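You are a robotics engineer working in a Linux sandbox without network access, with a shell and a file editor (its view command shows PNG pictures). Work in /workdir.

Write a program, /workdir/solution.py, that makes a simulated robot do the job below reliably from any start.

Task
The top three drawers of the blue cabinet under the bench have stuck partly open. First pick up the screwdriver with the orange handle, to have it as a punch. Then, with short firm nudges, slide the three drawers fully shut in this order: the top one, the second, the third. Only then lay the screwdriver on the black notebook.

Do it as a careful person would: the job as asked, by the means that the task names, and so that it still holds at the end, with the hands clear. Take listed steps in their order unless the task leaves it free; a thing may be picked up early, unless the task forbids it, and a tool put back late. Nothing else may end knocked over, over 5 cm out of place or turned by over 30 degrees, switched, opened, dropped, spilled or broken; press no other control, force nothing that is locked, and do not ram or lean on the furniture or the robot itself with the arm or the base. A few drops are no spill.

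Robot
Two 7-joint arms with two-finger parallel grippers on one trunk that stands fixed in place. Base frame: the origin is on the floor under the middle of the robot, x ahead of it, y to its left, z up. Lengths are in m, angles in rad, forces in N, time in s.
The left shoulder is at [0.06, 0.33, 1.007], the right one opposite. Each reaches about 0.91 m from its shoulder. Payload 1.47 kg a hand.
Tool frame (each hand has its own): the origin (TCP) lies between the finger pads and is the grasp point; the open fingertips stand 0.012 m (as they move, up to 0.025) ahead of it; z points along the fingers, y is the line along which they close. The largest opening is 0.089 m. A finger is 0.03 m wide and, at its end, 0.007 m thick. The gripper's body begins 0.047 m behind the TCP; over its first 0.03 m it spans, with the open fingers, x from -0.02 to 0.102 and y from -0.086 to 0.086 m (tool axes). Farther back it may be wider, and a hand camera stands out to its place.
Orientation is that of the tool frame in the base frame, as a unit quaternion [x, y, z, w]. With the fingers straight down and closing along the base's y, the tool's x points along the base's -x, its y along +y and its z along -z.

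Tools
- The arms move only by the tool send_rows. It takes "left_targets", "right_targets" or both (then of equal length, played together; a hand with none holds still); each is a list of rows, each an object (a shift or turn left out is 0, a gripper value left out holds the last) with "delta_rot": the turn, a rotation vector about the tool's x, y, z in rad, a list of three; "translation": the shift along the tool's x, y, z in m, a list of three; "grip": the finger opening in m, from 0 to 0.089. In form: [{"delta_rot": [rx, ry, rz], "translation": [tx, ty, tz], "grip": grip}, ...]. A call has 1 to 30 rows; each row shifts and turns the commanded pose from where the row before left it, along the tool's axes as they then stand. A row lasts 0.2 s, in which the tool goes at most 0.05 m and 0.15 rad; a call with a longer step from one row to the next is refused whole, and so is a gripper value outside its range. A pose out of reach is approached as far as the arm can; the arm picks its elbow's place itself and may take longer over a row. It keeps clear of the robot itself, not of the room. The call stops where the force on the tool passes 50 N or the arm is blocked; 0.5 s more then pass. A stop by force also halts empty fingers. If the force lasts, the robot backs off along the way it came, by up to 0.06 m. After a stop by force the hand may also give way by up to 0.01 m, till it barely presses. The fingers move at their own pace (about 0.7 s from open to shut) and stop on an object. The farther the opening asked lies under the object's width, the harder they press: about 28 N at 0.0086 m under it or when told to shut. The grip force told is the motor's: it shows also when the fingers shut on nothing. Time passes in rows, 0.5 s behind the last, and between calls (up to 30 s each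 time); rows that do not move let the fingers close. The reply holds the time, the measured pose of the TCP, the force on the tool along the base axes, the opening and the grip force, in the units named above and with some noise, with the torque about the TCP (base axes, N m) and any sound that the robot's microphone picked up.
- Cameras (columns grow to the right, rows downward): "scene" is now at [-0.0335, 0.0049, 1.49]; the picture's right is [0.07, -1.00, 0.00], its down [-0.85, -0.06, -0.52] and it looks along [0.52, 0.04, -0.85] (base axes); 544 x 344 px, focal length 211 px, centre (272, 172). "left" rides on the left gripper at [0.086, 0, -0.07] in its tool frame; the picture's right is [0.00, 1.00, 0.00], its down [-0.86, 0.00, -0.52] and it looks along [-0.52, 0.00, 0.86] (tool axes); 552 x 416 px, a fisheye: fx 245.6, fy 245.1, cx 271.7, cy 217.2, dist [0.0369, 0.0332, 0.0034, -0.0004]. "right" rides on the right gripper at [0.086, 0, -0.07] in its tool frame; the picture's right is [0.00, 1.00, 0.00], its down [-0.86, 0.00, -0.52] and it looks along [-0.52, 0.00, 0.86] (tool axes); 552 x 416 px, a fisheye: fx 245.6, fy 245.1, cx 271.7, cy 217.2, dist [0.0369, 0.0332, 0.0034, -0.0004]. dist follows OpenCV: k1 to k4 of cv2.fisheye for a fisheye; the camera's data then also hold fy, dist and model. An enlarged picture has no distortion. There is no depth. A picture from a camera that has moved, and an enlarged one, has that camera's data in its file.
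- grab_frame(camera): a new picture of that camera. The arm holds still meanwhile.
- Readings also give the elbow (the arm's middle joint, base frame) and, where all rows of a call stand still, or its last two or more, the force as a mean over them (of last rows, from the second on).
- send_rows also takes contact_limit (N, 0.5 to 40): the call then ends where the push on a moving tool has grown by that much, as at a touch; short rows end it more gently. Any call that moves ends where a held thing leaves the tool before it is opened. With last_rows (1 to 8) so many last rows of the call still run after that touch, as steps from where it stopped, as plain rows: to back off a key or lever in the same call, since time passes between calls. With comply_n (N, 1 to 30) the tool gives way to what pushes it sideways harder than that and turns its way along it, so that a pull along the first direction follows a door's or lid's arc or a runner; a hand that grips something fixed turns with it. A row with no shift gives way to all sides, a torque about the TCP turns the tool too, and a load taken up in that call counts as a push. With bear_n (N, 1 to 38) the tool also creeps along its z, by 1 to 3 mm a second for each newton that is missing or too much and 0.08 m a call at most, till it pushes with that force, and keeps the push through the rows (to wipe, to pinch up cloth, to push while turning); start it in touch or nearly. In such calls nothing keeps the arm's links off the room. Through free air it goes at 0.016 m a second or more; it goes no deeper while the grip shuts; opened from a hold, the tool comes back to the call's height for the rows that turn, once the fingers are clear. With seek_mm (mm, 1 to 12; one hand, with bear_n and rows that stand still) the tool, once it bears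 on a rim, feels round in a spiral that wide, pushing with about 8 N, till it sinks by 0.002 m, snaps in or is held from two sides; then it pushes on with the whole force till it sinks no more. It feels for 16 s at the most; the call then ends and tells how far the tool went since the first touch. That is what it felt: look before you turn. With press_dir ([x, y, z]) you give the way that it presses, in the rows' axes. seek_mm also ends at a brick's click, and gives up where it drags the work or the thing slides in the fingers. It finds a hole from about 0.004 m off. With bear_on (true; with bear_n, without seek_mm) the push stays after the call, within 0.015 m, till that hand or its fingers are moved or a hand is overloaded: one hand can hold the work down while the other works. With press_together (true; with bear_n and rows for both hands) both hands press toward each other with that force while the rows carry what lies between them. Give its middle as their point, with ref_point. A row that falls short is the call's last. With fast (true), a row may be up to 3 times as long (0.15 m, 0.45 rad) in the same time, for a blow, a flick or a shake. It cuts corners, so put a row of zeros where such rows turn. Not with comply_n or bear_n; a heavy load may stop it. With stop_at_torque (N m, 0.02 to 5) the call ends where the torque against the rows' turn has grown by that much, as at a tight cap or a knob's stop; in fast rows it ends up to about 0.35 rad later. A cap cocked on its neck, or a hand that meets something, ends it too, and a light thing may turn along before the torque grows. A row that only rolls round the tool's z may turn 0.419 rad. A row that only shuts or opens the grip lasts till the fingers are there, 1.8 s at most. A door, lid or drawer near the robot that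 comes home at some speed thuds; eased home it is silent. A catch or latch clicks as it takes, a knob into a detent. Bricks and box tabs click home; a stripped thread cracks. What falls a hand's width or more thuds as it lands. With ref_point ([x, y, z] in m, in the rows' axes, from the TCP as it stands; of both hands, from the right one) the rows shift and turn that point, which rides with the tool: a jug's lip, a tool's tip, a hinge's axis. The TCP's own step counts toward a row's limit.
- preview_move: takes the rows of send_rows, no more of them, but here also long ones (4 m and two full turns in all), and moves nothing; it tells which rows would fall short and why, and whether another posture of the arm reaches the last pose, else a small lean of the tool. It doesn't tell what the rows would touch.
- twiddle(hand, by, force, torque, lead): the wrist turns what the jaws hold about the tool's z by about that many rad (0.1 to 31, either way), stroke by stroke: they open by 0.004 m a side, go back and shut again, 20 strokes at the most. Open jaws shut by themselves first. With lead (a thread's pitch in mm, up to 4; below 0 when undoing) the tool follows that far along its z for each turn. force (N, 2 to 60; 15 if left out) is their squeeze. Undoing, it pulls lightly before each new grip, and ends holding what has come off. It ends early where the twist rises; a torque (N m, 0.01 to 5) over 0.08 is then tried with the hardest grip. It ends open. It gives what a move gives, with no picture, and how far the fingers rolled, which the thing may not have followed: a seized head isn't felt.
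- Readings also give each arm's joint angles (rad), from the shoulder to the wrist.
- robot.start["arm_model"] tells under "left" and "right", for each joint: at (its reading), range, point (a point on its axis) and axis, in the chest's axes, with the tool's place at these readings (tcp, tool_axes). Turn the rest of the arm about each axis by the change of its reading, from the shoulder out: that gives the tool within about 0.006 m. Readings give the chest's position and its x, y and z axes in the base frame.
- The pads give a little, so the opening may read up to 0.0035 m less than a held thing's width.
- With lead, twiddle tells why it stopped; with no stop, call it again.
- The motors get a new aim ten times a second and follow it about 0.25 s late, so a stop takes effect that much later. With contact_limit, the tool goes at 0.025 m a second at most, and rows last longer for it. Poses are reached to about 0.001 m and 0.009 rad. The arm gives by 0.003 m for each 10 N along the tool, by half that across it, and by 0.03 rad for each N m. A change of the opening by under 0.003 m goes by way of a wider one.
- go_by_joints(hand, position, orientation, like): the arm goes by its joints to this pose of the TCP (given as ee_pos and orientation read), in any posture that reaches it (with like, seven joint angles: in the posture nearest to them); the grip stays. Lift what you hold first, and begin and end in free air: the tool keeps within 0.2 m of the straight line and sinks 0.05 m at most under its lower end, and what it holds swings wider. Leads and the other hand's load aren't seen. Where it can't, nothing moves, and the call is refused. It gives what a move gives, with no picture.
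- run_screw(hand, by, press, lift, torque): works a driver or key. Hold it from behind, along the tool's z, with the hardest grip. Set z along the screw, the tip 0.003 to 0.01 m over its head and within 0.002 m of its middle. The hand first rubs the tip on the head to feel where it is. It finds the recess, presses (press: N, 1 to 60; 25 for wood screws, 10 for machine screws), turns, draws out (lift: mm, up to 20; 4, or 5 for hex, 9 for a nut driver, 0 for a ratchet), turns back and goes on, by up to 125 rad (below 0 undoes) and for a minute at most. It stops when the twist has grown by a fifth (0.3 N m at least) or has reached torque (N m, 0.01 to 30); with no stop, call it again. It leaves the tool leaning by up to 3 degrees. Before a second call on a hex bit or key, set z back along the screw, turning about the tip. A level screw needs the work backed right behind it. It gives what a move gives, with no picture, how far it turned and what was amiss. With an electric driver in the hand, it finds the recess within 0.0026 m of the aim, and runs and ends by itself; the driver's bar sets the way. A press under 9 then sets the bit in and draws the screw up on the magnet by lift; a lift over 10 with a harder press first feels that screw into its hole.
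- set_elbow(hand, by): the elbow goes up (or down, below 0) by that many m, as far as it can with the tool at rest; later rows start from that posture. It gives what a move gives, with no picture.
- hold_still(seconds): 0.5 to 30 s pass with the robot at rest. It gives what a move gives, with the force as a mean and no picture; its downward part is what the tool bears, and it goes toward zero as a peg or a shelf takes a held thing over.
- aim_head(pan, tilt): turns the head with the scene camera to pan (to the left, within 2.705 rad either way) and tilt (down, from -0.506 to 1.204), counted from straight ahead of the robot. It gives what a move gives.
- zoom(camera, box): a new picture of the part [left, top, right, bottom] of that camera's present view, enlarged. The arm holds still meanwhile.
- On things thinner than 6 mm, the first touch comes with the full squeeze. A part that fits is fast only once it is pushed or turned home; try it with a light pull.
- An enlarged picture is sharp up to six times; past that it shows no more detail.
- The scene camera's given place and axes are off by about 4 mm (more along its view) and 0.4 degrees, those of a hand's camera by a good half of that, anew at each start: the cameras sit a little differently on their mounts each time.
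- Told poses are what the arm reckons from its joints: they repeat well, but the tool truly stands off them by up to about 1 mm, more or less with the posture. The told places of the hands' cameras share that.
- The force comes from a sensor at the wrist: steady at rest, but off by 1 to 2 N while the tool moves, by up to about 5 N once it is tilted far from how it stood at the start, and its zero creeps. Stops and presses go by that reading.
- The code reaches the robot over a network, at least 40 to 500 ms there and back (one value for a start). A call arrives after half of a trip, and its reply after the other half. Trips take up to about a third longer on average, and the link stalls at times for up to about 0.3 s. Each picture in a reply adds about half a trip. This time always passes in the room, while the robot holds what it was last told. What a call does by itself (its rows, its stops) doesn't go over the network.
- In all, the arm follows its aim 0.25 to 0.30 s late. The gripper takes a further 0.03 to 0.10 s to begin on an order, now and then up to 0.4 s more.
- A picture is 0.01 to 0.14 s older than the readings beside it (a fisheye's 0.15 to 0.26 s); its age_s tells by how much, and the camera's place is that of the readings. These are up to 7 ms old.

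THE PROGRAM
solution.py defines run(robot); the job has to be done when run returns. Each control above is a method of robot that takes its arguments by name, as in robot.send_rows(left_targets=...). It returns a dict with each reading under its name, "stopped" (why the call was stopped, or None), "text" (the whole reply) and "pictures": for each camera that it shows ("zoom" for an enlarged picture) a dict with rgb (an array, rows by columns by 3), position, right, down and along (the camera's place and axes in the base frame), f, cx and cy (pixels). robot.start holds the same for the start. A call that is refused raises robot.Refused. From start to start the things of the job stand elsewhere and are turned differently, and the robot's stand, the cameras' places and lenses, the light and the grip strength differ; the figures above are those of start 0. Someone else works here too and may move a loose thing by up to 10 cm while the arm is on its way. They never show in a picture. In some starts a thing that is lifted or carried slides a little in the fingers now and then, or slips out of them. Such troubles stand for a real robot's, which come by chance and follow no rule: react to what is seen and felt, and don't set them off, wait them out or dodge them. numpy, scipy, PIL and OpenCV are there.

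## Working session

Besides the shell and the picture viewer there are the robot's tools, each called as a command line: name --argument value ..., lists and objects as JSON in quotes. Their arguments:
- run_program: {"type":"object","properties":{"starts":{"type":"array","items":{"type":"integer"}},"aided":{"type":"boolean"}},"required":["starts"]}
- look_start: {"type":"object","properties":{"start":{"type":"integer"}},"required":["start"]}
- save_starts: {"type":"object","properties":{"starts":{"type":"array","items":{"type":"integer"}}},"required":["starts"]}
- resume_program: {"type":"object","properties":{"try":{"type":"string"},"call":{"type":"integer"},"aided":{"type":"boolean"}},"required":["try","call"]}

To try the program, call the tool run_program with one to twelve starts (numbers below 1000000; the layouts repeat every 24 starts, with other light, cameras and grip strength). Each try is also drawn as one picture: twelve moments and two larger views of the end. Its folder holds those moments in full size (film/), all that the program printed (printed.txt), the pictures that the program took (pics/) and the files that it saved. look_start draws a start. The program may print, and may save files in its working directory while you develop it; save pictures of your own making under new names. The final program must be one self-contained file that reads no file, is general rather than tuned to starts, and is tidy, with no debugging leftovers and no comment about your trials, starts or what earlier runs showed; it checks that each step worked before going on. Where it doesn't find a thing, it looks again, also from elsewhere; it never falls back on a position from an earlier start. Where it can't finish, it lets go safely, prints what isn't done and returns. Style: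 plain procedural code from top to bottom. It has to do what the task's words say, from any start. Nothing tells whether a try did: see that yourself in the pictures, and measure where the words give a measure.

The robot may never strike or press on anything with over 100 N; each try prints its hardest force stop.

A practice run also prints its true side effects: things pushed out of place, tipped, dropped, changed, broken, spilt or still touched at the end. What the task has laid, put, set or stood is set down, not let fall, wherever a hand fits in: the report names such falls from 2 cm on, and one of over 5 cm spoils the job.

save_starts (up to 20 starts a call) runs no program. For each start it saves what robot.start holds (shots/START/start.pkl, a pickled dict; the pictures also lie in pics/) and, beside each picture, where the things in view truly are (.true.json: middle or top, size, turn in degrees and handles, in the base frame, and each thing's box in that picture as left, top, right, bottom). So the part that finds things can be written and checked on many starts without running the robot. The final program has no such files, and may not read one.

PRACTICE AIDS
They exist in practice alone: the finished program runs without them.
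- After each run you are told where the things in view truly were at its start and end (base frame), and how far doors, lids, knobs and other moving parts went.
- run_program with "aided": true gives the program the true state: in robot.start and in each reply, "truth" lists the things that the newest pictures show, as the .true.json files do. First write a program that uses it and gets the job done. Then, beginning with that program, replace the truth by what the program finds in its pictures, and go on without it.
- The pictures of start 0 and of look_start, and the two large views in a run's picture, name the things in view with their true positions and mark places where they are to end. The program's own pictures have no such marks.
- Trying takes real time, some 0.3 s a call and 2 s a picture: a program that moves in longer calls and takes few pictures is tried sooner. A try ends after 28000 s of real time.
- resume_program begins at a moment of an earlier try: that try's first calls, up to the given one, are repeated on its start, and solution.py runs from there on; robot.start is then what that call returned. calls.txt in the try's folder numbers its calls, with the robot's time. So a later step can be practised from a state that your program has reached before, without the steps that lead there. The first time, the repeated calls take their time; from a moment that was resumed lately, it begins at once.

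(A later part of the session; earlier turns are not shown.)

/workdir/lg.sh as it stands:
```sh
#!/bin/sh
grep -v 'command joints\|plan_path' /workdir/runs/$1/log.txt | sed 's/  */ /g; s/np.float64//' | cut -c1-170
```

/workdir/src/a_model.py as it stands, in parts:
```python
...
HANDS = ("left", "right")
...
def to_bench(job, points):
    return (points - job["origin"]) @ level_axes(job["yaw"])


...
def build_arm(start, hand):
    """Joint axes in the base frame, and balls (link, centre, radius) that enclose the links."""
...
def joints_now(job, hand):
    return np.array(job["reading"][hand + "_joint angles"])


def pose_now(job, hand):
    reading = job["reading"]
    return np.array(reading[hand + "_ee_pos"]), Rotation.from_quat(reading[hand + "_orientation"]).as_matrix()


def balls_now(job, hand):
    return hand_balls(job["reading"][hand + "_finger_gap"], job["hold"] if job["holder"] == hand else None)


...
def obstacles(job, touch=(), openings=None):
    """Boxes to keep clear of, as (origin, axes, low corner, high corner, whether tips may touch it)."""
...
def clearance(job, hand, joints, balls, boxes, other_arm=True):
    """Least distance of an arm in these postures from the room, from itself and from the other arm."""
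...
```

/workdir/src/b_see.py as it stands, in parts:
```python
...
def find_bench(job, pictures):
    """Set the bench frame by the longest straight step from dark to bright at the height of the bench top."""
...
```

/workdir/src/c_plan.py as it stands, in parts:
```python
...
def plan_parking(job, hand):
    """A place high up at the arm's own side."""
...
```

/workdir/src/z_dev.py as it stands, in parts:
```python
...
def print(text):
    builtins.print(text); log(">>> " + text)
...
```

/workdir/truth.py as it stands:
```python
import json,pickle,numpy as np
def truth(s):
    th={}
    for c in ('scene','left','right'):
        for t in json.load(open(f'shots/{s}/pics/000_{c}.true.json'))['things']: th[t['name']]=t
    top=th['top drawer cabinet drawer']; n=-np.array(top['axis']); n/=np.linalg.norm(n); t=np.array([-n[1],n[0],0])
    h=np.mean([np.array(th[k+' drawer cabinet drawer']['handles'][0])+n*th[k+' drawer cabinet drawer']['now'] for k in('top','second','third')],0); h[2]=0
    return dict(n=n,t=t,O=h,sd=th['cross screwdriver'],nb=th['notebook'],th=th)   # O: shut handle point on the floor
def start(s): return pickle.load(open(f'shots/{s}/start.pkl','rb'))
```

View /workdir/m.png

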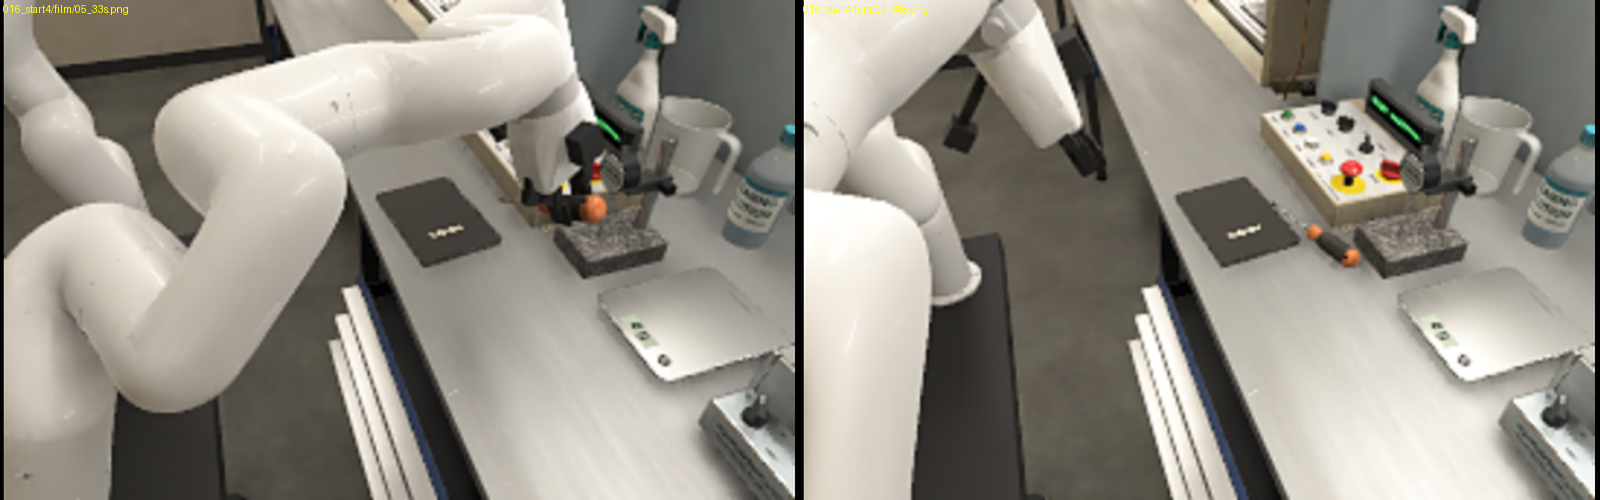

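```bash
cd /workdir && cat > t15.py <<'E'
exec(open('dev.py').read())
from truth import start,truth
s=int(sys.argv[1]); d=start(s)
job=dict(reading=d,arms={h:build_arm(d,h) for h in HANDS},holder=None,hold=None,book=None,openings=np.full(3,.14),random=np.random.default_rng(0),setbacks=0)
print(find_bench(job,[d['pictures'][h] for h in HANDS]),job['origin'],np.degrees(job['yaw']))
for h in HANDS:
    q=joints_now(job,h); balls=balls_now(job,h); print(h,q,pose_now(job,h)[0],to_bench(job,pose_now(job,h)[0]))
    for b in obstacles(job):
        c=clearance(job,h,q[None],balls,[b])
        if c<0.06: print('  ',b[2],b[3],c)
    p=plan_parking(job,h); print(p, clearance(job,h,p['joints'][None],balls,obstacles(job)))
    line=np.linspace(q,p['joints'],21); print(clearance(job,h,line,balls,obstacles(job)))
E
python3 t15.py 15
```

```text
True [ 0.479 -0.058  0.   ] -44.62784978015534
left [ 1.056 -0.492 -0.389  2.035 -0.182  1.571 -2.431] [0.356 0.162 1.117] [-0.242  0.07   1.117]
{'cost': np.float64(0.34144393780031623), 'joints': array([-0.166, -0.277, -0.679,  1.508, -0.18 ,  1.847,  1.466]), 'index': np.int64(1), 'start': array([0.25, 0.66, 1.22]), 'end': array([0.25, 0.66, 1.22]), 'rotation': array([[-0.697,  0.717,  0.   ],
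       [ 0.717,  0.697, -0.   ],
       [-0.   ,  0.   , -1.   ]])} [0.121]
[0.121 0.121 0.121 0.121 0.121 0.121 0.121 0.121 0.121 0.121 0.121 0.121 0.121 0.121 0.121 0.121 0.121 0.121 0.121 0.121 0.121]
right [ 1.227 -0.581 -0.464  1.801 -0.258  1.861 -2.388] [ 0.334 -0.204  1.201] [-0.001 -0.207  1.201]
   [ 0.  -3.   0.9] [3.   3.   0.94] [0.025]
{'cost': np.float64(0.3500810975802032), 'joints': array([-0.166, -0.278, -0.679,  1.508, -0.18 ,  1.847,  1.466]), 'index': np.int64(2), 'start': array([ 0.25, -0.66,  1.22]), 'end': array([ 0.25, -0.66,  1.22]), 'rotation': array([[-0.697, -0.717,  0.   ],
       [-0.717,  0.697,  0.   ],
       [-0.   ,  0.   , -1.   ]])} [0.036]
[0.025 0.024 0.023 0.022 0.022 0.022 0.022 0.022 0.022 0.022 0.023 0.023 0.024 0.025 0.027 0.028 0.03  0.032 0.034 0.035 0.036]
```

View /workdir/runs/016_start15/film.png

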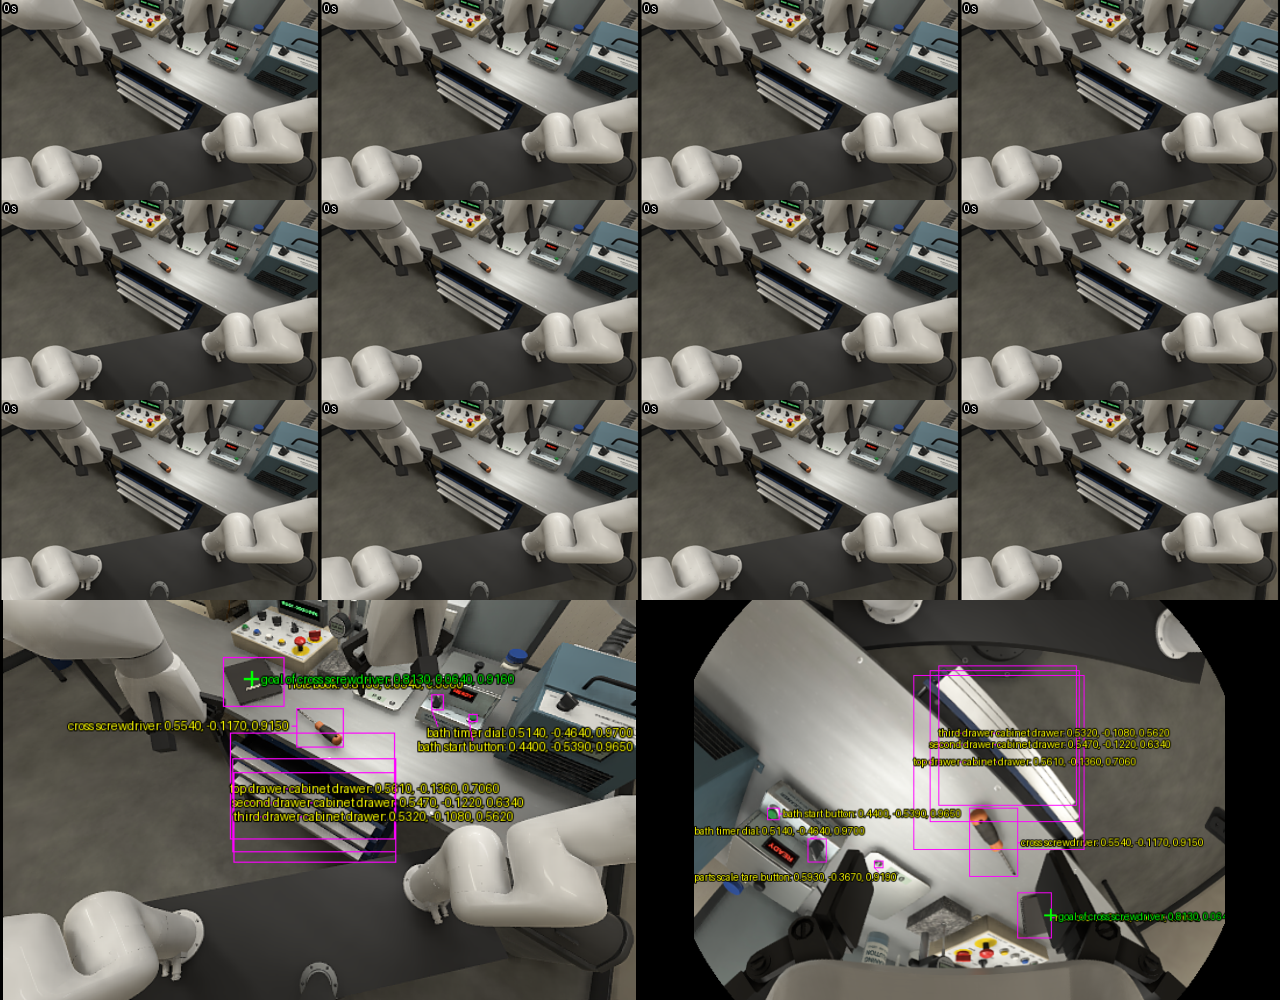

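```bash
cd /workdir && ./lg.sh 016_start16 | head -48; ./lg.sh 016_start13 | tail -n +48 | grep -v "find_openings\|travel" | head -70
```

```text
[ 6.5 #0] travel left cost 0.34 at [-0.229 0.826 1.22 ] q [-0.166 -0.277 -0.679 1.507 -0.179 1.848 1.466] (0.0s)
[ 15.1 #0] travel right cost 0.39 at [-0.144 0.05 1.217] q [ 0.746 -0.565 0.067 1.935 -0.236 1.504 -2.35 ] (0.0s)
[ 15.1 #1] find_openings [0.078 0.098 0.118] eye [-0.251 0.05 1.25 ] origin [ 0.479 -0.166 0. ] yaw -0.15 (0.0s)
[ 15.1 #1] find_notebook [0.121 0.463 0.913] 159 err [ 1.978 -1.254] -0.6 (1.0s)
[ 15.1 #1] centre_cabinet True origin [ 0.479 -0.112 0. ] (0.0s)
[ 15.1 #1] find_screwdriver [ 0.126 -0.128 0.915] -110 err [-0.981 -1.605 0. ] 0.7 (0.2s)
[ 15.1 #1] choose_grasp ('right', -1, (0.5536921905584122)) (8.0s)
[ 28.4 #1] travel right cost 0.38 at [ 0.136 -0.1 1.018] q [ 0.414 0.635 -0.07 1.028 -0.333 1.797 -0.89 ] (0.0s)
[ 28.4 #2] find_screwdriver [ 0.126 -0.125 0.915] -111 err [-0.726 1.57 0. ] 0.2 (0.2s)
[ 32.6 #2] command right [ 0.129 -0.118 0.93 ] F [0.2, -0.1, 0.0] gap 0.0601 (0.0s)
[ 32.6 #3] find_screwdriver None (0.3s)
>>> Trying again: the fingers did not come down round the handle.
[ 37.3 #3] travel right cost 0.16 at [-0.144 0.05 1.217] q [ 0.882 -0.428 0.059 1.829 -0.281 1.512 -2.216] (0.0s)
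[ 37.3 #4] find_openings [0.078 0.098 0.118] eye [-0.252 0.05 1.249] origin [ 0.479 -0.112 0. ] yaw 0.01 (0.0s)
[ 37.3 #4] find_notebook [0.121 0.41 0.913] 160 err [ 0.728 -0.405] -0.4 (1.1s)
[ 37.3 #4] find_screwdriver [ 0.126 -0.128 0.915] -110 err [-0.509 -1.448 0. ] 0.9 (0.2s)
[ 37.3 #4] choose_grasp ('right', -1, (0.5536921905584122)) (8.3s)
[ 50.4 #4] travel right cost 0.36 at [ 0.136 -0.1 1.018] q [ 0.414 0.636 -0.07 1.026 -0.334 1.796 -0.892] (0.0s)
[ 50.4 #5] find_screwdriver [ 0.126 -0.127 0.915] -111 err [-0.32 0.05 0. ] 0.3 (0.2s)
[ 54.6 #5] command right [ 0.128 -0.119 0.93 ] F [-0.1, -0.1, 0.2] gap 0.0601 (0.0s)
[ 54.6 #6] find_screwdriver None (0.2s)
>>> Trying again: the fingers did not come down round the handle.
[ 59.1 #6] travel right cost 0.52 at [-0.204 0.05 1.217] q [ 1.007 -0.521 0.083 1.887 -0.292 1.59 -2.092] (0.0s)
[ 59.1 #7] find_openings [0.079 0.098 0.118] eye [-0.31 0.049 1.25 ] origin [ 0.477 -0.112 0. ] yaw -0.11 (0.0s)
[ 59.1 #7] find_notebook [0.121 0.409 0.913] 160 err [-0.014 -1.671] -0.5 (0.9s)
[ 59.1 #7] find_screwdriver [ 0.126 -0.128 0.915] -110 err [-2.28 -1.616 0. ] 1.2 (0.2s)
[ 59.1 #7] choose_grasp ('right', -1, (0.5536921905584122)) (7.1s)
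[ 70.7 #7] travel right cost 0.65 at [ 0.136 -0.1 1.018] q [ 0.416 0.623 -0.07 1.047 -0.335 1.788 -0.893] (0.0s)
[ 70.7 #8] find_screwdriver [ 0.128 -0.127 0.915] -111 err [-0.153 0.241 0. ] 0.2 (0.2s)
[ 75.0 #8] command right [ 0.13 -0.119 0.93 ] F [0.1, -0.1, -0.1] gap 0.0601 (0.0s)
[ 75.0 #9] find_screwdriver None (0.2s)
>>> Trying again: the fingers did not come down round the handle.
[ 79.6 #9] travel right cost 0.68 at [-0.204 0.05 1.217] q [ 1.012 -0.521 0.084 1.886 -0.294 1.593 -2.085] (0.0s)
[ 79.6 #10] find_openings [0.078 0.099 0.118] eye [-0.313 0.049 1.249] origin [ 0.479 -0.112 0. ] yaw -0.17 (0.0s)
[ 79.6 #10] find_notebook [0.122 0.411 0.913] 160 err [2.78 0.261] -0.5 (0.9s)
[ 79.6 #10] find_screwdriver [ 0.127 -0.129 0.915] -110 err [ 0.313 -2.256 0. ] 0.7 (0.2s)
[ 79.6 #10] choose_grasp ('right', -1, (0.5536921905584122)) (6.9s)
[ 91.0 #10] travel right cost 0.66 at [ 0.137 -0.101 1.018] q [ 0.412 0.641 -0.07 1.017 -0.333 1.8 -0.892] (0.0s)
[ 91.0 #11] find_screwdriver [ 0.126 -0.126 0.915] -111 err [-0.669 0.656 0. ] 0.1 (0.2s)
[ 95.2 #11] command right [ 0.129 -0.119 0.93 ] F [0.2, 0.0, 0.1] gap 0.0601 (0.0s)
[ 95.2 #12] find_screwdriver None (0.3s)
>>> Trying again: the fingers did not come down round the handle.
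[ 99.8 #12] travel right cost 0.80 at [-0.084 0.05 1.217] q [ 0.789 -0.309 0.029 1.739 -0.268 1.451 -2.323] (0.0s)
[ 99.8 #13] find_openings [0.078 0.097 0.118] eye [-0.192 0.05 1.25 ] origin [ 0.479 -0.112 0. ] yaw -0.21 (0.0s)
[ 99.8 #13] find_notebook [0.122 0.411 0.913] 160 err [3.593 1.011] -0.4 (1.0s)
[ 99.8 #13] find_screwdriver [ 0.126 -0.128 0.915] -110 err [-0.578 -1.451 0. ] 0.6 (0.2s)
[ 99.8 #13] choose_grasp ('right', 1, (0.5536921905584122)) (7.7s)
[ 117.9 #13] travel right cost 0.61 at [ 0.136 -0.1 1.018] q [ 0.872 0.814 -0.97 1.03 0.195 1.774 1.965] (0.0s)
[ 147.6 #20] find_screwdriver [0.167 0.309 0.928] -105 err [ 2.158 2.979 -1. ] 3.2 (0.2s)
[ 149.8 #21] find_hold mid [-0.34 0. 13.624] pitch 3.4 true mid [ 5.205 -0.277 10.092] pitch 7.6 y 0.07 -0.0 0.0004 -0.0 (0.2s)
[ 151.9 #22] find_hold mid [-0.7 -0. 11.893] pitch 6.5 true mid [ 6.345 -0.379 9.974] pitch 9.6 y 0.08 -0.0 0.0004 -0.0 (0.2s)
[ 153.7 #23] find_notebook [0.145 0.31 0.913] 65 err [-1.907 8.791] -0.8 (1.0s)
[ 153.7 #24] find_hold mid [-0.884 -0. 12.366] pitch 6.5 true mid [ 5.767 -0.321 10.3 ] pitch 9.6 y 0.05 -0.0 0.0004 -0.0 (0.2s)
[ 160.3 #24] command left [0.139 0.365 0.939] F [0.5, -0.4, 0.1] gap 0.0294 stopped in row 14 (0.0s)
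[ 163.0 #25] find_screwdriver [0.139 0.362 0.928] -85 err [-0.315 3.971 -1. ] 2.9 (0.2s)
[ 165.1 #26] find_notebook [0.15 0.3 0.913] 66 err [ 5.062 -1.904] -0.0 (0.9s)
[ 165.1 #26] find_screwdriver [0.146 0.358 0.928] -87 err [ 8.488 -0.626 -1. ] 1.1 (0.2s)
[ 165.1 #26] choose_grasp ('left', 1, (0.065)) (4.3s)
[ 174.1 #27] find_screwdriver [0.138 0.362 0.928] -85 err [ 0.638 3.667 -1. ] 3.3 (0.3s)
[ 179.2 #27] command left [0.137 0.363 0.939] F [0.5, 0.1, 0.0] gap 0.0595 (0.0s)
[ 179.2 #28] find_screwdriver [0.138 0.363 0.928] -85 err [ 0.803 4.051 -1. ] 2.7 (0.2s)
[ 181.0 #29] find_hold mid [-0.92 0. 13.152] pitch 2.3 true mid [ 4.309 -0.295 10.274] pitch 7.5 y 0.08 -0.0 0.0004 -0.0 (0.2s)
>>> Trying again: the screwdriver slipped out of the fingers.
>>> Looking from elsewhere: a move was stopped (left hand): the held thing left the tool; the commanded pose is now the measured one.
[ 186.3 #30] find_notebook [0.151 0.303 0.913] 66 err [1.013 2.163] 0.0 (1.0s)
[ 186.3 #30] find_screwdriver [0.14 0.367 0.928] -81 err [ 2.824 0.883 -1. ] 6.1 (0.2s)
[ 186.3 #30] choose_grasp ('left', 1, (0.065)) (4.1s)
[ 195.4 #31] find_screwdriver [0.138 0.369 0.928] -83 err [ 0.135 3.276 -1. ] 4.1 (0.2s)
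[ 199.7 #31] command left [0.138 0.37 0.938] F [0.2, -0.2, -0.1] gap 0.0602 (0.0s)
[ 199.7 #32] find_screwdriver None (0.1s)
>>> Trying again: the fingers did not come down round the handle.
[ 203.3 #33] find_notebook [0.15 0.302 0.913] 66 err [0.822 0.878] 0.4 (1.0s)
[ 203.3 #33] find_screwdriver [0.142 0.367 0.928] -86 err [ 4.741 1.094 -1. ] 1.3 (0.2s)
[ 203.3 #33] choose_grasp ('left', -1, (-0.1967993877991494)) (4.3s)
[ 216.1 #34] find_screwdriver [0.136 0.365 0.928] -83 err [-0.93 -0.515 -1. ] 3.8 (0.3s)
[ 220.5 #34] command left [0.137 0.362 0.943] F [0.2, -0.2, -0.2] gap 0.0602 (0.0s)
[ 220.5 #35] find_screwdriver [0.137 0.364 0.928] -83 err [-0.795 -1.833 -1. ] 3.8 (0.3s)
[ 222.2 #36] find_hold mid [-3.584 0. 18.076] pitch -12.8 true mid [-0.577 0.079 14.352] pitch -7.4 y -0.06 -0.0 0.0004 -0.0 (0.2s)
[ 224.3 #37] find_hold mid [-3.461 0. 14.968] pitch -12.7 true mid [-0.429 0.509 14.076] pitch -7.3 y -0.06 -0.0 0.0004 -0.0 (0.2s)
[ 224.3 #37] plan_nudges 0 cost 0.39 axis [1. 0. 0.] fingers [-0.22 -0.975 -0.002] hinge load -0.00 (0.2s)
[ 239.4 #37] command left [-0.139 0.136 0.736] F [-0.8, 0.2, -1.0] gap 0.0291 stopped in row 8 ( (0.0s)
[ 240.4 #37] plan_nudges 1 cost 0.21 axis [1. 0. 0.] fingers [-0.22 -0.975 -0.002] hinge load -0.00 (0.2s)
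[ 248.8 #37] command left [-0.137 0.195 0.664] F [-0.4, 0.2, -0.9] gap 0.0291 stopped in row 10 (0.0s)
[ 249.9 #37] plan_nudges 2 cost 0.22 axis [1. 0. 0.] fingers [-0.22 -0.975 -0.002] hinge load -0.00 (0.2s)
[ 256.8 #37] command left [-0.137 0.195 0.593] F [-0.6, -0.2, -1.3] gap 0.0291 stopped in row 10 (0.0s)
[ 271.0 #38] find_notebook [0.15 0.303 0.913] 66 err [1.47 1.419] -0.3 (1.0s)
[ 274.2 #39] find_notebook [0.145 0.304 0.913] 67 err [-3.78 2.488] 1.0 (0.9s)
[ 274.2 #40] find_hold mid [ 1.044 0. 16.587] pitch 4.8 true mid [ 4.806 -0.543 16.415] pitch 8.1 y -0.06 -0.0 -0.0 -0.0 (0.2s)
>>> Trying again: the notebook or the screwdriver has shifted.
[ 277.2 #41] find_notebook [0.148 0.304 0.913] 65 err [-0.955 3.189] -0.6 (1.1s)
[ 277.2 #42] find_hold mid [ 0.755 0. 17.687] pitch 8.3 true mid [ 4.817 -0.337 16.919] pitch 12.9 y -0.07 -0.0 -0.0 -0.0 (0.2s)
[ 283.6 #42] command left [0.102 0.27 0.948] F [0.1, -0.3, 0.7] gap 0.0291 stopped in row 13 (0.0s)
[ 286.3 #43] find_screwdriver [0.104 0.267 0.928] 37 err [ 2.215 2.28 -1. ] 3.0 (0.2s)
[ 289.0 #44] find_notebook [0.151 0.302 0.913] 65 err [3.922 0.397] -1.3 (1.0s)
[ 289.0 #44] find_screwdriver [0.108 0.267 0.928] 37 err [ 7.896 1.584 -1. ] 2.9 (0.3s)
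>>> Done: the three drawers are shut and the screwdriver lies on the notebook.
```

```bash
cd /workdir && cat build.sh && wc -l src/*.py && cat src/a_model.py
```

```text
#!/bin/sh
cd /workdir
cat src/a_model.py src/b_see.py src/c_plan.py src/d_move.py src/e_steps.py > solution.py
[ "$1" = dev ] && cat src/z_dev.py >> solution.py
python3 -c "import ast;ast.parse(open('solution.py').read())"; wc -l solution.py
  285 src/a_model.py
  257 src/b_see.py
  267 src/c_plan.py
   72 src/d_move.py
  259 src/e_steps.py
   27 src/k.py
   78 src/z_dev.py
 1245 total
"""Nudge three drawers shut with a screwdriver's tip, then lay the screwdriver on the notebook.

Bench frame: u runs from the bench's front edge into the bench, v along that edge to the left
from the middle of the cabinet, z up from the floor. The screwdriver's pose is a pair: the middle
of its grip and the unit vector toward its tip. Its `hold` is that pair in the tool frame.
"""
import itertools

import cv2
import numpy as np
from scipy import ndimage
from scipy.optimize import minimize
from scipy.signal import find_peaks
from scipy.spatial.transform import Rotation

HANDS = ("left", "right")
OTHER = {"left": "right", "right": "left"}
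UP = np.array([0.0, 0.0, 1.0])

# Sizes of the furniture and of the things, in m.
BENCH_TOP = 0.90
DRAWERS = ("top", "second", "third")
LIP_MIDDLE = (0.7365, 0.6645, 0.5925)  # height of the front lip of each drawer's pull
LIP_SHUT = 0.021  # how far a shut drawer's lip lies behind the bench's edge
LIP_TALL, PULL_DEEP, PULL_LONG, CABINET_WIDE = 0.018, 0.034, 0.57, 0.63
BOOK_LONG, BOOK_WIDE, BOOK_THICK = 0.21, 0.155, 0.013
TIP, MIDDLE, BUTT = 0.158, 0.056, -0.045  # along the screwdriver, from the middle of its grip
REST_HEIGHT, REST_PITCH = 0.015, 0.065  # it lies with its axis this high and its tip a little down
HANDLE_PARTS = (  # orange or not, and the outline as (place along the axis, radius)
    (True, ((-0.045, 0.0088), (-0.0435, 0.0116), (-0.040, 0.0152), (-0.035, 0.0158), (-0.0284, 0.0164))),
    (False, ((-0.0284, 0.0164), (-0.012, 0.0163), (0.004, 0.0164), (0.018, 0.0148), (0.0322, 0.0118))),
    (True, ((0.0322, 0.0118), (0.046, 0.0128), (0.0518, 0.013), (0.0553, 0.0112), (0.0568, 0.0058))),
)

WIDE_GAP, NARROW_GAP = 0.060, 0.045  # finger openings round the handle
HELD_GAP = (0.022, 0.039)  # readings that mean the handle is between the fingers
FINGER_AHEAD = 0.0245  # fingertips ahead of the TCP when they hold the handle
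FINGER_WIDE = 0.03
CAMERA = np.array([0.086, 0.0, -0.07])  # in the tool frame
WRIST_BEHIND, WRIST_REACH = 0.28, 0.72  # a rough test of reach
HOVER = 0.09  # approaches begin this far back along the fingers
NUDGE, DRAW_BACK, STAND_OFF = 0.025, 0.010, 0.018
EASE = 0.008  # the nudges end this far short of home, and a light touch does the rest
MIN_CLEAR, GOOD_CLEAR = 0.008, 0.035
REGRASP = 8.0  # cost of setting the screwdriver down for a new grasp, on the scale of the planner's dislikes


class Stuck(Exception):
    """The job cannot go on."""


class Setback(Exception):
    """A step did not work out; the job goes on from a fresh look."""


# ---------------------------------------------------------------- geometry

def unit(vector):
    return vector / np.linalg.norm(vector, axis=-1, keepdims=True)


def heading(yaw, pitch=0.0):
    """Unit vectors at a yaw about the vertical and a pitch below the level."""
    yaw, pitch = np.broadcast_arrays(yaw, pitch)
    return np.stack([np.cos(yaw) * np.cos(pitch), np.sin(yaw) * np.cos(pitch), -np.sin(pitch)], -1)


def yaw_of(vector):
    return np.arctan2(vector[..., 1], vector[..., 0])


def level_axes(yaw):
    return Rotation.from_euler("z", yaw).as_matrix()


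def wrap(angle):
    return (angle + np.pi) % (2 * np.pi) - np.pi


def combinations(*values):
    """All combinations of the values, as one array for each argument."""
    return np.array(list(itertools.product(*values)), float).T


def from_bench(job, u, v, z):
    return job["origin"] + np.stack(np.broadcast_arrays(u, v, z), -1) @ level_axes(job["yaw"]).T


def to_bench(job, points):
    return (points - job["origin"]) @ level_axes(job["yaw"])


def tip_of(pose):
    return pose[0] + TIP * pose[1]


def hand_rotation(hold_axis, axis, roll):
    """Tool orientations that lay the held axis along `axis`, rolled about it from fingers-down."""
    level = unit(np.cross(UP, axis)) * -np.sign(hold_axis[0])
    roll = np.asarray(roll)[..., None]
    closing = level * np.cos(roll) + np.cross(axis, level) * np.sin(roll)
    across = unit(np.array([0.0, 1.0, 0.0]) - hold_axis[1] * hold_axis)
    in_tool = np.array([hold_axis, across, np.cross(hold_axis, across)])
    return np.stack(np.broadcast_arrays(axis, closing, np.cross(axis, closing)), -1) @ in_tool


# ---------------------------------------------------------------- the arms

def build_arm(start, hand):
    """Joint axes in the base frame, and balls (link, centre, radius) that enclose the links."""
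    model = start["arm_model"][hand]
    chest, turn = np.array(start["chest position"]), np.array(start["chest axes"]).T
    point, axis = np.array(model["point"]) @ turn.T + chest, unit(np.array(model["axis"]) @ turn.T)
    tool = Rotation.from_matrix(turn @ np.array(model["tool_axes"]).T).as_matrix()
    shoulder, elbow, wrist, flange = point[[1, 3, 4, 6]]
    knee = wrist + (elbow - wrist) @ axis[4] * axis[4]
    crown = flange + (wrist - flange) @ tool[:, 2] * tool[:, 2]
    balls = [(0, shoulder - drop * UP, 0.06) for drop in (0.0, 0.08, 0.16, 0.23)]
    balls += [(2, shoulder + part * (elbow - shoulder), 0.055) for part in (0.55, 0.8, 1.0)]
    balls += [(3, knee + part * (wrist - knee), 0.05) for part in (0.15, 0.3, 0.45)]
    balls += [(5, wrist, 0.045), (5, crown, 0.05), (5, (crown + flange) / 2, 0.045), (5, flange, 0.042)]
    for side in (-1, 1):
        balls += [(1, shoulder + part * (point[2] - shoulder) + side * 0.07 * axis[1], 0.055) for part in (0, 0.35)]
        balls += [(3, centre + side * 0.06 * axis[3], 0.05) for centre in (elbow, knee)]
        balls += [(4, knee + part * (wrist - knee) + side * wide * axis[5], 0.043)
                  for part, wide in ((0.6, 0.02), (0.8, 0.04), (1.0, 0.05))]
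    link, centre, radius = map(np.array, zip(*sorted(balls, key=lambda ball: ball[0])))
    return {"at": np.array(model["at"]), "range": np.array(model["range"]), "point": point, "axis": axis,
            "skew": [np.cross(np.eye(3), a) for a in axis], "tcp": turn @ model["tcp"] + chest, "tool": tool,
            "link": link, "centre": centre, "radius": radius}


def link_poses(arm, joints):
    """Rotation and shift of each link away from the model's posture, for any array of postures."""
    turn, shift, poses = np.eye(3), np.zeros(3), []
    for j, skew in enumerate(arm["skew"]):
        angle = (joints[..., j] - arm["at"][j])[..., None, None]
        after = turn @ (np.eye(3) + np.sin(angle) * skew + (1 - np.cos(angle)) * (skew @ skew))
        turn, shift = after, shift + (turn - after) @ arm["point"][j]
        poses.append((turn, shift))
    return poses


def tool_pose(arm, joints):
    turn, shift = link_poses(arm, joints)[-1]
    return turn @ arm["tcp"] + shift, turn @ arm["tool"]


def converge(arm, joints, position, rotation, steps):
    """Least-motion inverse kinematics from the given postures; also tells which of them arrived."""
    for _ in range(steps):
        poses = link_poses(arm, joints)
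        tcp, now = poses[-1][0] @ arm["tcp"] + poses[-1][1], poses[-1][0] @ arm["tool"]
        axes = np.stack([turn @ a for (turn, _), a in zip(poses, arm["axis"])], -2)
        pivots = np.stack([turn @ p + shift for (turn, shift), p in zip(poses, arm["point"])], -2)
        rates = np.concatenate([np.cross(axes, tcp[..., None, :] - pivots), 0.3 * axes], -1)
        error = np.concatenate([position - tcp, 0.15 * np.cross(now, rotation, axis=-2).sum(-1)], -1)
        step = (rates @ np.linalg.solve(rates.swapaxes(-1, -2) @ rates + 2e-4 * np.eye(6), error[..., None]))[..., 0]
        joints = joints + step / np.maximum(1, np.abs(step).max(-1, keepdims=True) / 0.5)
    facing = (now * rotation).sum((-1, -2)) > 2.9
    return joints, facing & (np.linalg.norm(error, axis=-1) < 0.002)


def postures(arm, position, rotation):
    """For each pose, several postures that reach it, with the elbow up and swung to either side."""
    swing = np.array([0.0, -0.6, 0.6, -1.2, 1.2])
    joints = np.tile([0.0, 0.5, 0.0, 1.7, 0.0, 1.1, 0.0], (len(position), len(swing), 1))
    position, rotation = position[:, None], rotation[:, None]
    joints[..., 0] = yaw_of(position - arm["point"][0]) * arm["axis"][0][2] + swing
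    joints[..., 2] = -swing
    twist = tool_pose(arm, joints)[1].swapaxes(-1, -2) @ rotation
    joints[..., 6] = (np.arctan2(twist[..., 1, 0] - twist[..., 0, 1], twist[..., 0, 0] + twist[..., 1, 1])
                      * (arm["axis"][6] @ arm["tool"][:, 2]))
    joints, reached = converge(arm, joints, position, rotation, 14)
    return wrap(joints), reached


def hand_balls(gap, hold=None):
    """Balls round a hand and what it holds, in the tool frame: x, y, z, radius, and 1 for a part that may touch."""
    balls = [(0, 0, -0.10, 0.036, 0), (0, 0, -0.068, 0.026, 0), (-0.047, 0, -0.088, 0.024, 0),
             (-0.047, 0, -0.11, 0.024, 0), (0.093, 0, -0.081, 0.022, 0), (0.062, 0, -0.10, 0.014, 0)]
    for side in (-1, 1):
        balls += [(0, side * 0.048, -0.165, 0.018, 0), (0, side * 0.02, -0.135, 0.04, 0),
                  (0, side * 0.025, -0.10, 0.036, 0), (0, side * 0.03, -0.068, 0.026, 0),
                  (0, side * (gap / 2 + 0.028), -0.05, 0.02, 0), (0, side * (gap / 2 + 0.01), -0.022, 0.018, 0)]
        balls += [(x, side * (gap / 2 + 0.004), z, 0.01, 1) for x in (-0.008, 0.008) for z in (-0.002, 0.014)]
    if hold is not None:
        balls += [(*(hold[0] + along * hold[1]), 0.018, 1) for along in (-0.03, -0.005, 0.02, 0.043)]
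        balls += [(*(hold[0] + along * hold[1]), 0.004, 1) for along in np.linspace(0.07, TIP - 0.003, 5)]
    return np.array(balls)


def arm_centres(arm, joints):
    poses = link_poses(arm, joints)
    return np.concatenate([arm["centre"][arm["link"] == j] @ turn.swapaxes(-1, -2) + shift[..., None, :]
                           for j, (turn, shift) in enumerate(poses[:6])], -2)


def hand_centres(balls, position, rotation):
    return balls[:, :3] @ rotation.swapaxes(-1, -2) + position[..., None, :]


def joints_now(job, hand):
    return np.array(job["reading"][hand + "_joint angles"])


def pose_now(job, hand):
    reading = job["reading"]
    return np.array(reading[hand + "_ee_pos"]), Rotation.from_quat(reading[hand + "_orientation"]).as_matrix()


def balls_now(job, hand):
    return hand_balls(job["reading"][hand + "_finger_gap"], job["hold"] if job["holder"] == hand else None)


def body_now(job, hand):
    """Centres and radii of the balls round a whole arm as it stands."""
    arm, balls = job["arms"][hand], balls_now(job, hand)
    return (np.vstack([arm_centres(arm, joints_now(job, hand)), hand_centres(balls, *pose_now(job, hand))]),
            np.concatenate([arm["radius"], balls[:, 3]]))


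# ---------------------------------------------------------------- the room

def obstacles(job, touch=(), openings=None):
    """Boxes to keep clear of, as (origin, axes, low corner, high corner, whether tips may touch it)."""
    robot, bench = (np.zeros(3), np.eye(3)), (job["origin"], level_axes(job["yaw"]))
    boxes = [("stand", *robot, (-0.14, -0.465, 0.68), (0.163, 0.465, 0.74)),
             ("stand", *robot, (-0.09, -0.09, 0.0), (0.09, 0.09, 0.68)),
             ("mast", *robot, (-0.14, -0.035, 0.74), (-0.065, 0.035, 1.45)),
             ("head", *robot, (-0.16, -0.08, 1.42), (0.02, 0.08, 1.58)),
             ("cabinet", *bench, (LIP_SHUT, -3, 0.0), (3, 3, 0.82)),
             ("bench", *bench, (0.0, -3, 0.82), (3, 3, BENCH_TOP)),
             ("console", *bench, (0.279, 0.18, BENCH_TOP), (3, 0.54, 0.955)),
             ("stop button", *bench, (0.298, 0.21, BENCH_TOP), (3, 0.26, 0.992)),
             ("gauge", *bench, (0.29, 0.04, BENCH_TOP), (3, 0.15, 0.945)),
             ("gauge", *bench, (0.32, 0.055, BENCH_TOP), (3, 0.135, 1.12)),
             ("scale and buttons", *bench, (0.28, -3, BENCH_TOP), (3, 3, 0.925)),
             ("bath", *bench, (0.285, -0.41, BENCH_TOP), (3, -0.22, 0.965)),
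             ("knobs", *bench, (0.298, -3, BENCH_TOP), (3, 3, 0.978)),
             ("bath", *bench, (0.335, -3, BENCH_TOP), (3, 3, 1.06)),
             ("bottles", *bench, (0.42, -3, BENCH_TOP), (3, 3, 1.2)),
             ("blower", *bench, (0.27, -3, BENCH_TOP), (3, -0.46, 1.16)),
             ("wall", *bench, (0.28, 0.66, BENCH_TOP), (3, 3, 3)),
             ("wall", *bench, (0.48, -3, BENCH_TOP), (3, 3, 3))]
    for name, height, opening in zip(DRAWERS, LIP_MIDDLE, job["openings"] if openings is None else openings):
        boxes.append((name, *bench, (LIP_SHUT - opening, -CABINET_WIDE / 2, height - 0.057),
                      (0.1, CABINET_WIDE / 2, height + 0.014)))
    if job["book"] is not None:
        boxes.append(("notebook", job["book"][0], level_axes(job["book"][1]),
                      (-BOOK_LONG / 2, -BOOK_WIDE / 2, -BOOK_THICK), (BOOK_LONG / 2, BOOK_WIDE / 2, 0.0)))
    if not touch:
        boxes.append(("loose things", *bench, (0.0, -3, BENCH_TOP), (3, 3, BENCH_TOP + 0.04)))
    return [(origin, axes, np.array(low), np.array(high), name in touch) for name, origin, axes, low, high in boxes]


def box_clearance(boxes, centres, radii, may_touch):
    least = np.full(centres.shape[:-2], np.inf)
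    for origin, axes, low, high, touchable in boxes:
        local = (centres.reshape(-1, 3) - origin) @ axes
        outside = local - np.clip(local, low, high)
        distance = np.sqrt(np.einsum("ij,ij->i", outside, outside)).reshape(centres.shape[:-1]) - radii
        least = np.minimum(least, (distance + touchable * may_touch).min(-1))
    return least


def ball_clearance(centres, radii, others, other_radii):
    squares = ((centres ** 2).sum(-1)[..., None] + (others ** 2).sum(-1)[..., None, :]
               - 2 * centres @ others.swapaxes(-1, -2))
    return (np.sqrt(np.abs(squares)) - radii[:, None] - other_radii).min((-1, -2))


def clearance(job, hand, joints, balls, boxes, other_arm=True):
    """Least distance of an arm in these postures from the room, from itself and from the other arm."""
    arm = job["arms"][hand]
    centres = np.concatenate([arm_centres(arm, joints), hand_centres(balls, *tool_pose(arm, joints))], -2)
    radii = np.concatenate([arm["radius"], balls[:, 3]])
    may_touch = np.concatenate([np.zeros(len(arm["radius"])), balls[:, 4]])
    upper, inner, wrist = np.searchsorted(arm["link"], [1, 3, 4])
    least = np.minimum(box_clearance(boxes, centres[..., upper:, :], radii[upper:], may_touch[upper:]),
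                       ball_clearance(centres[..., wrist:, :], radii[wrist:], centres[..., :inner, :], radii[:inner]))
    others, other_radii = (part if other_arm else part[:upper] for part in body_now(job, OTHER[hand]))
    return np.minimum(least, ball_clearance(centres, radii, others, other_radii) - 0.02)
```

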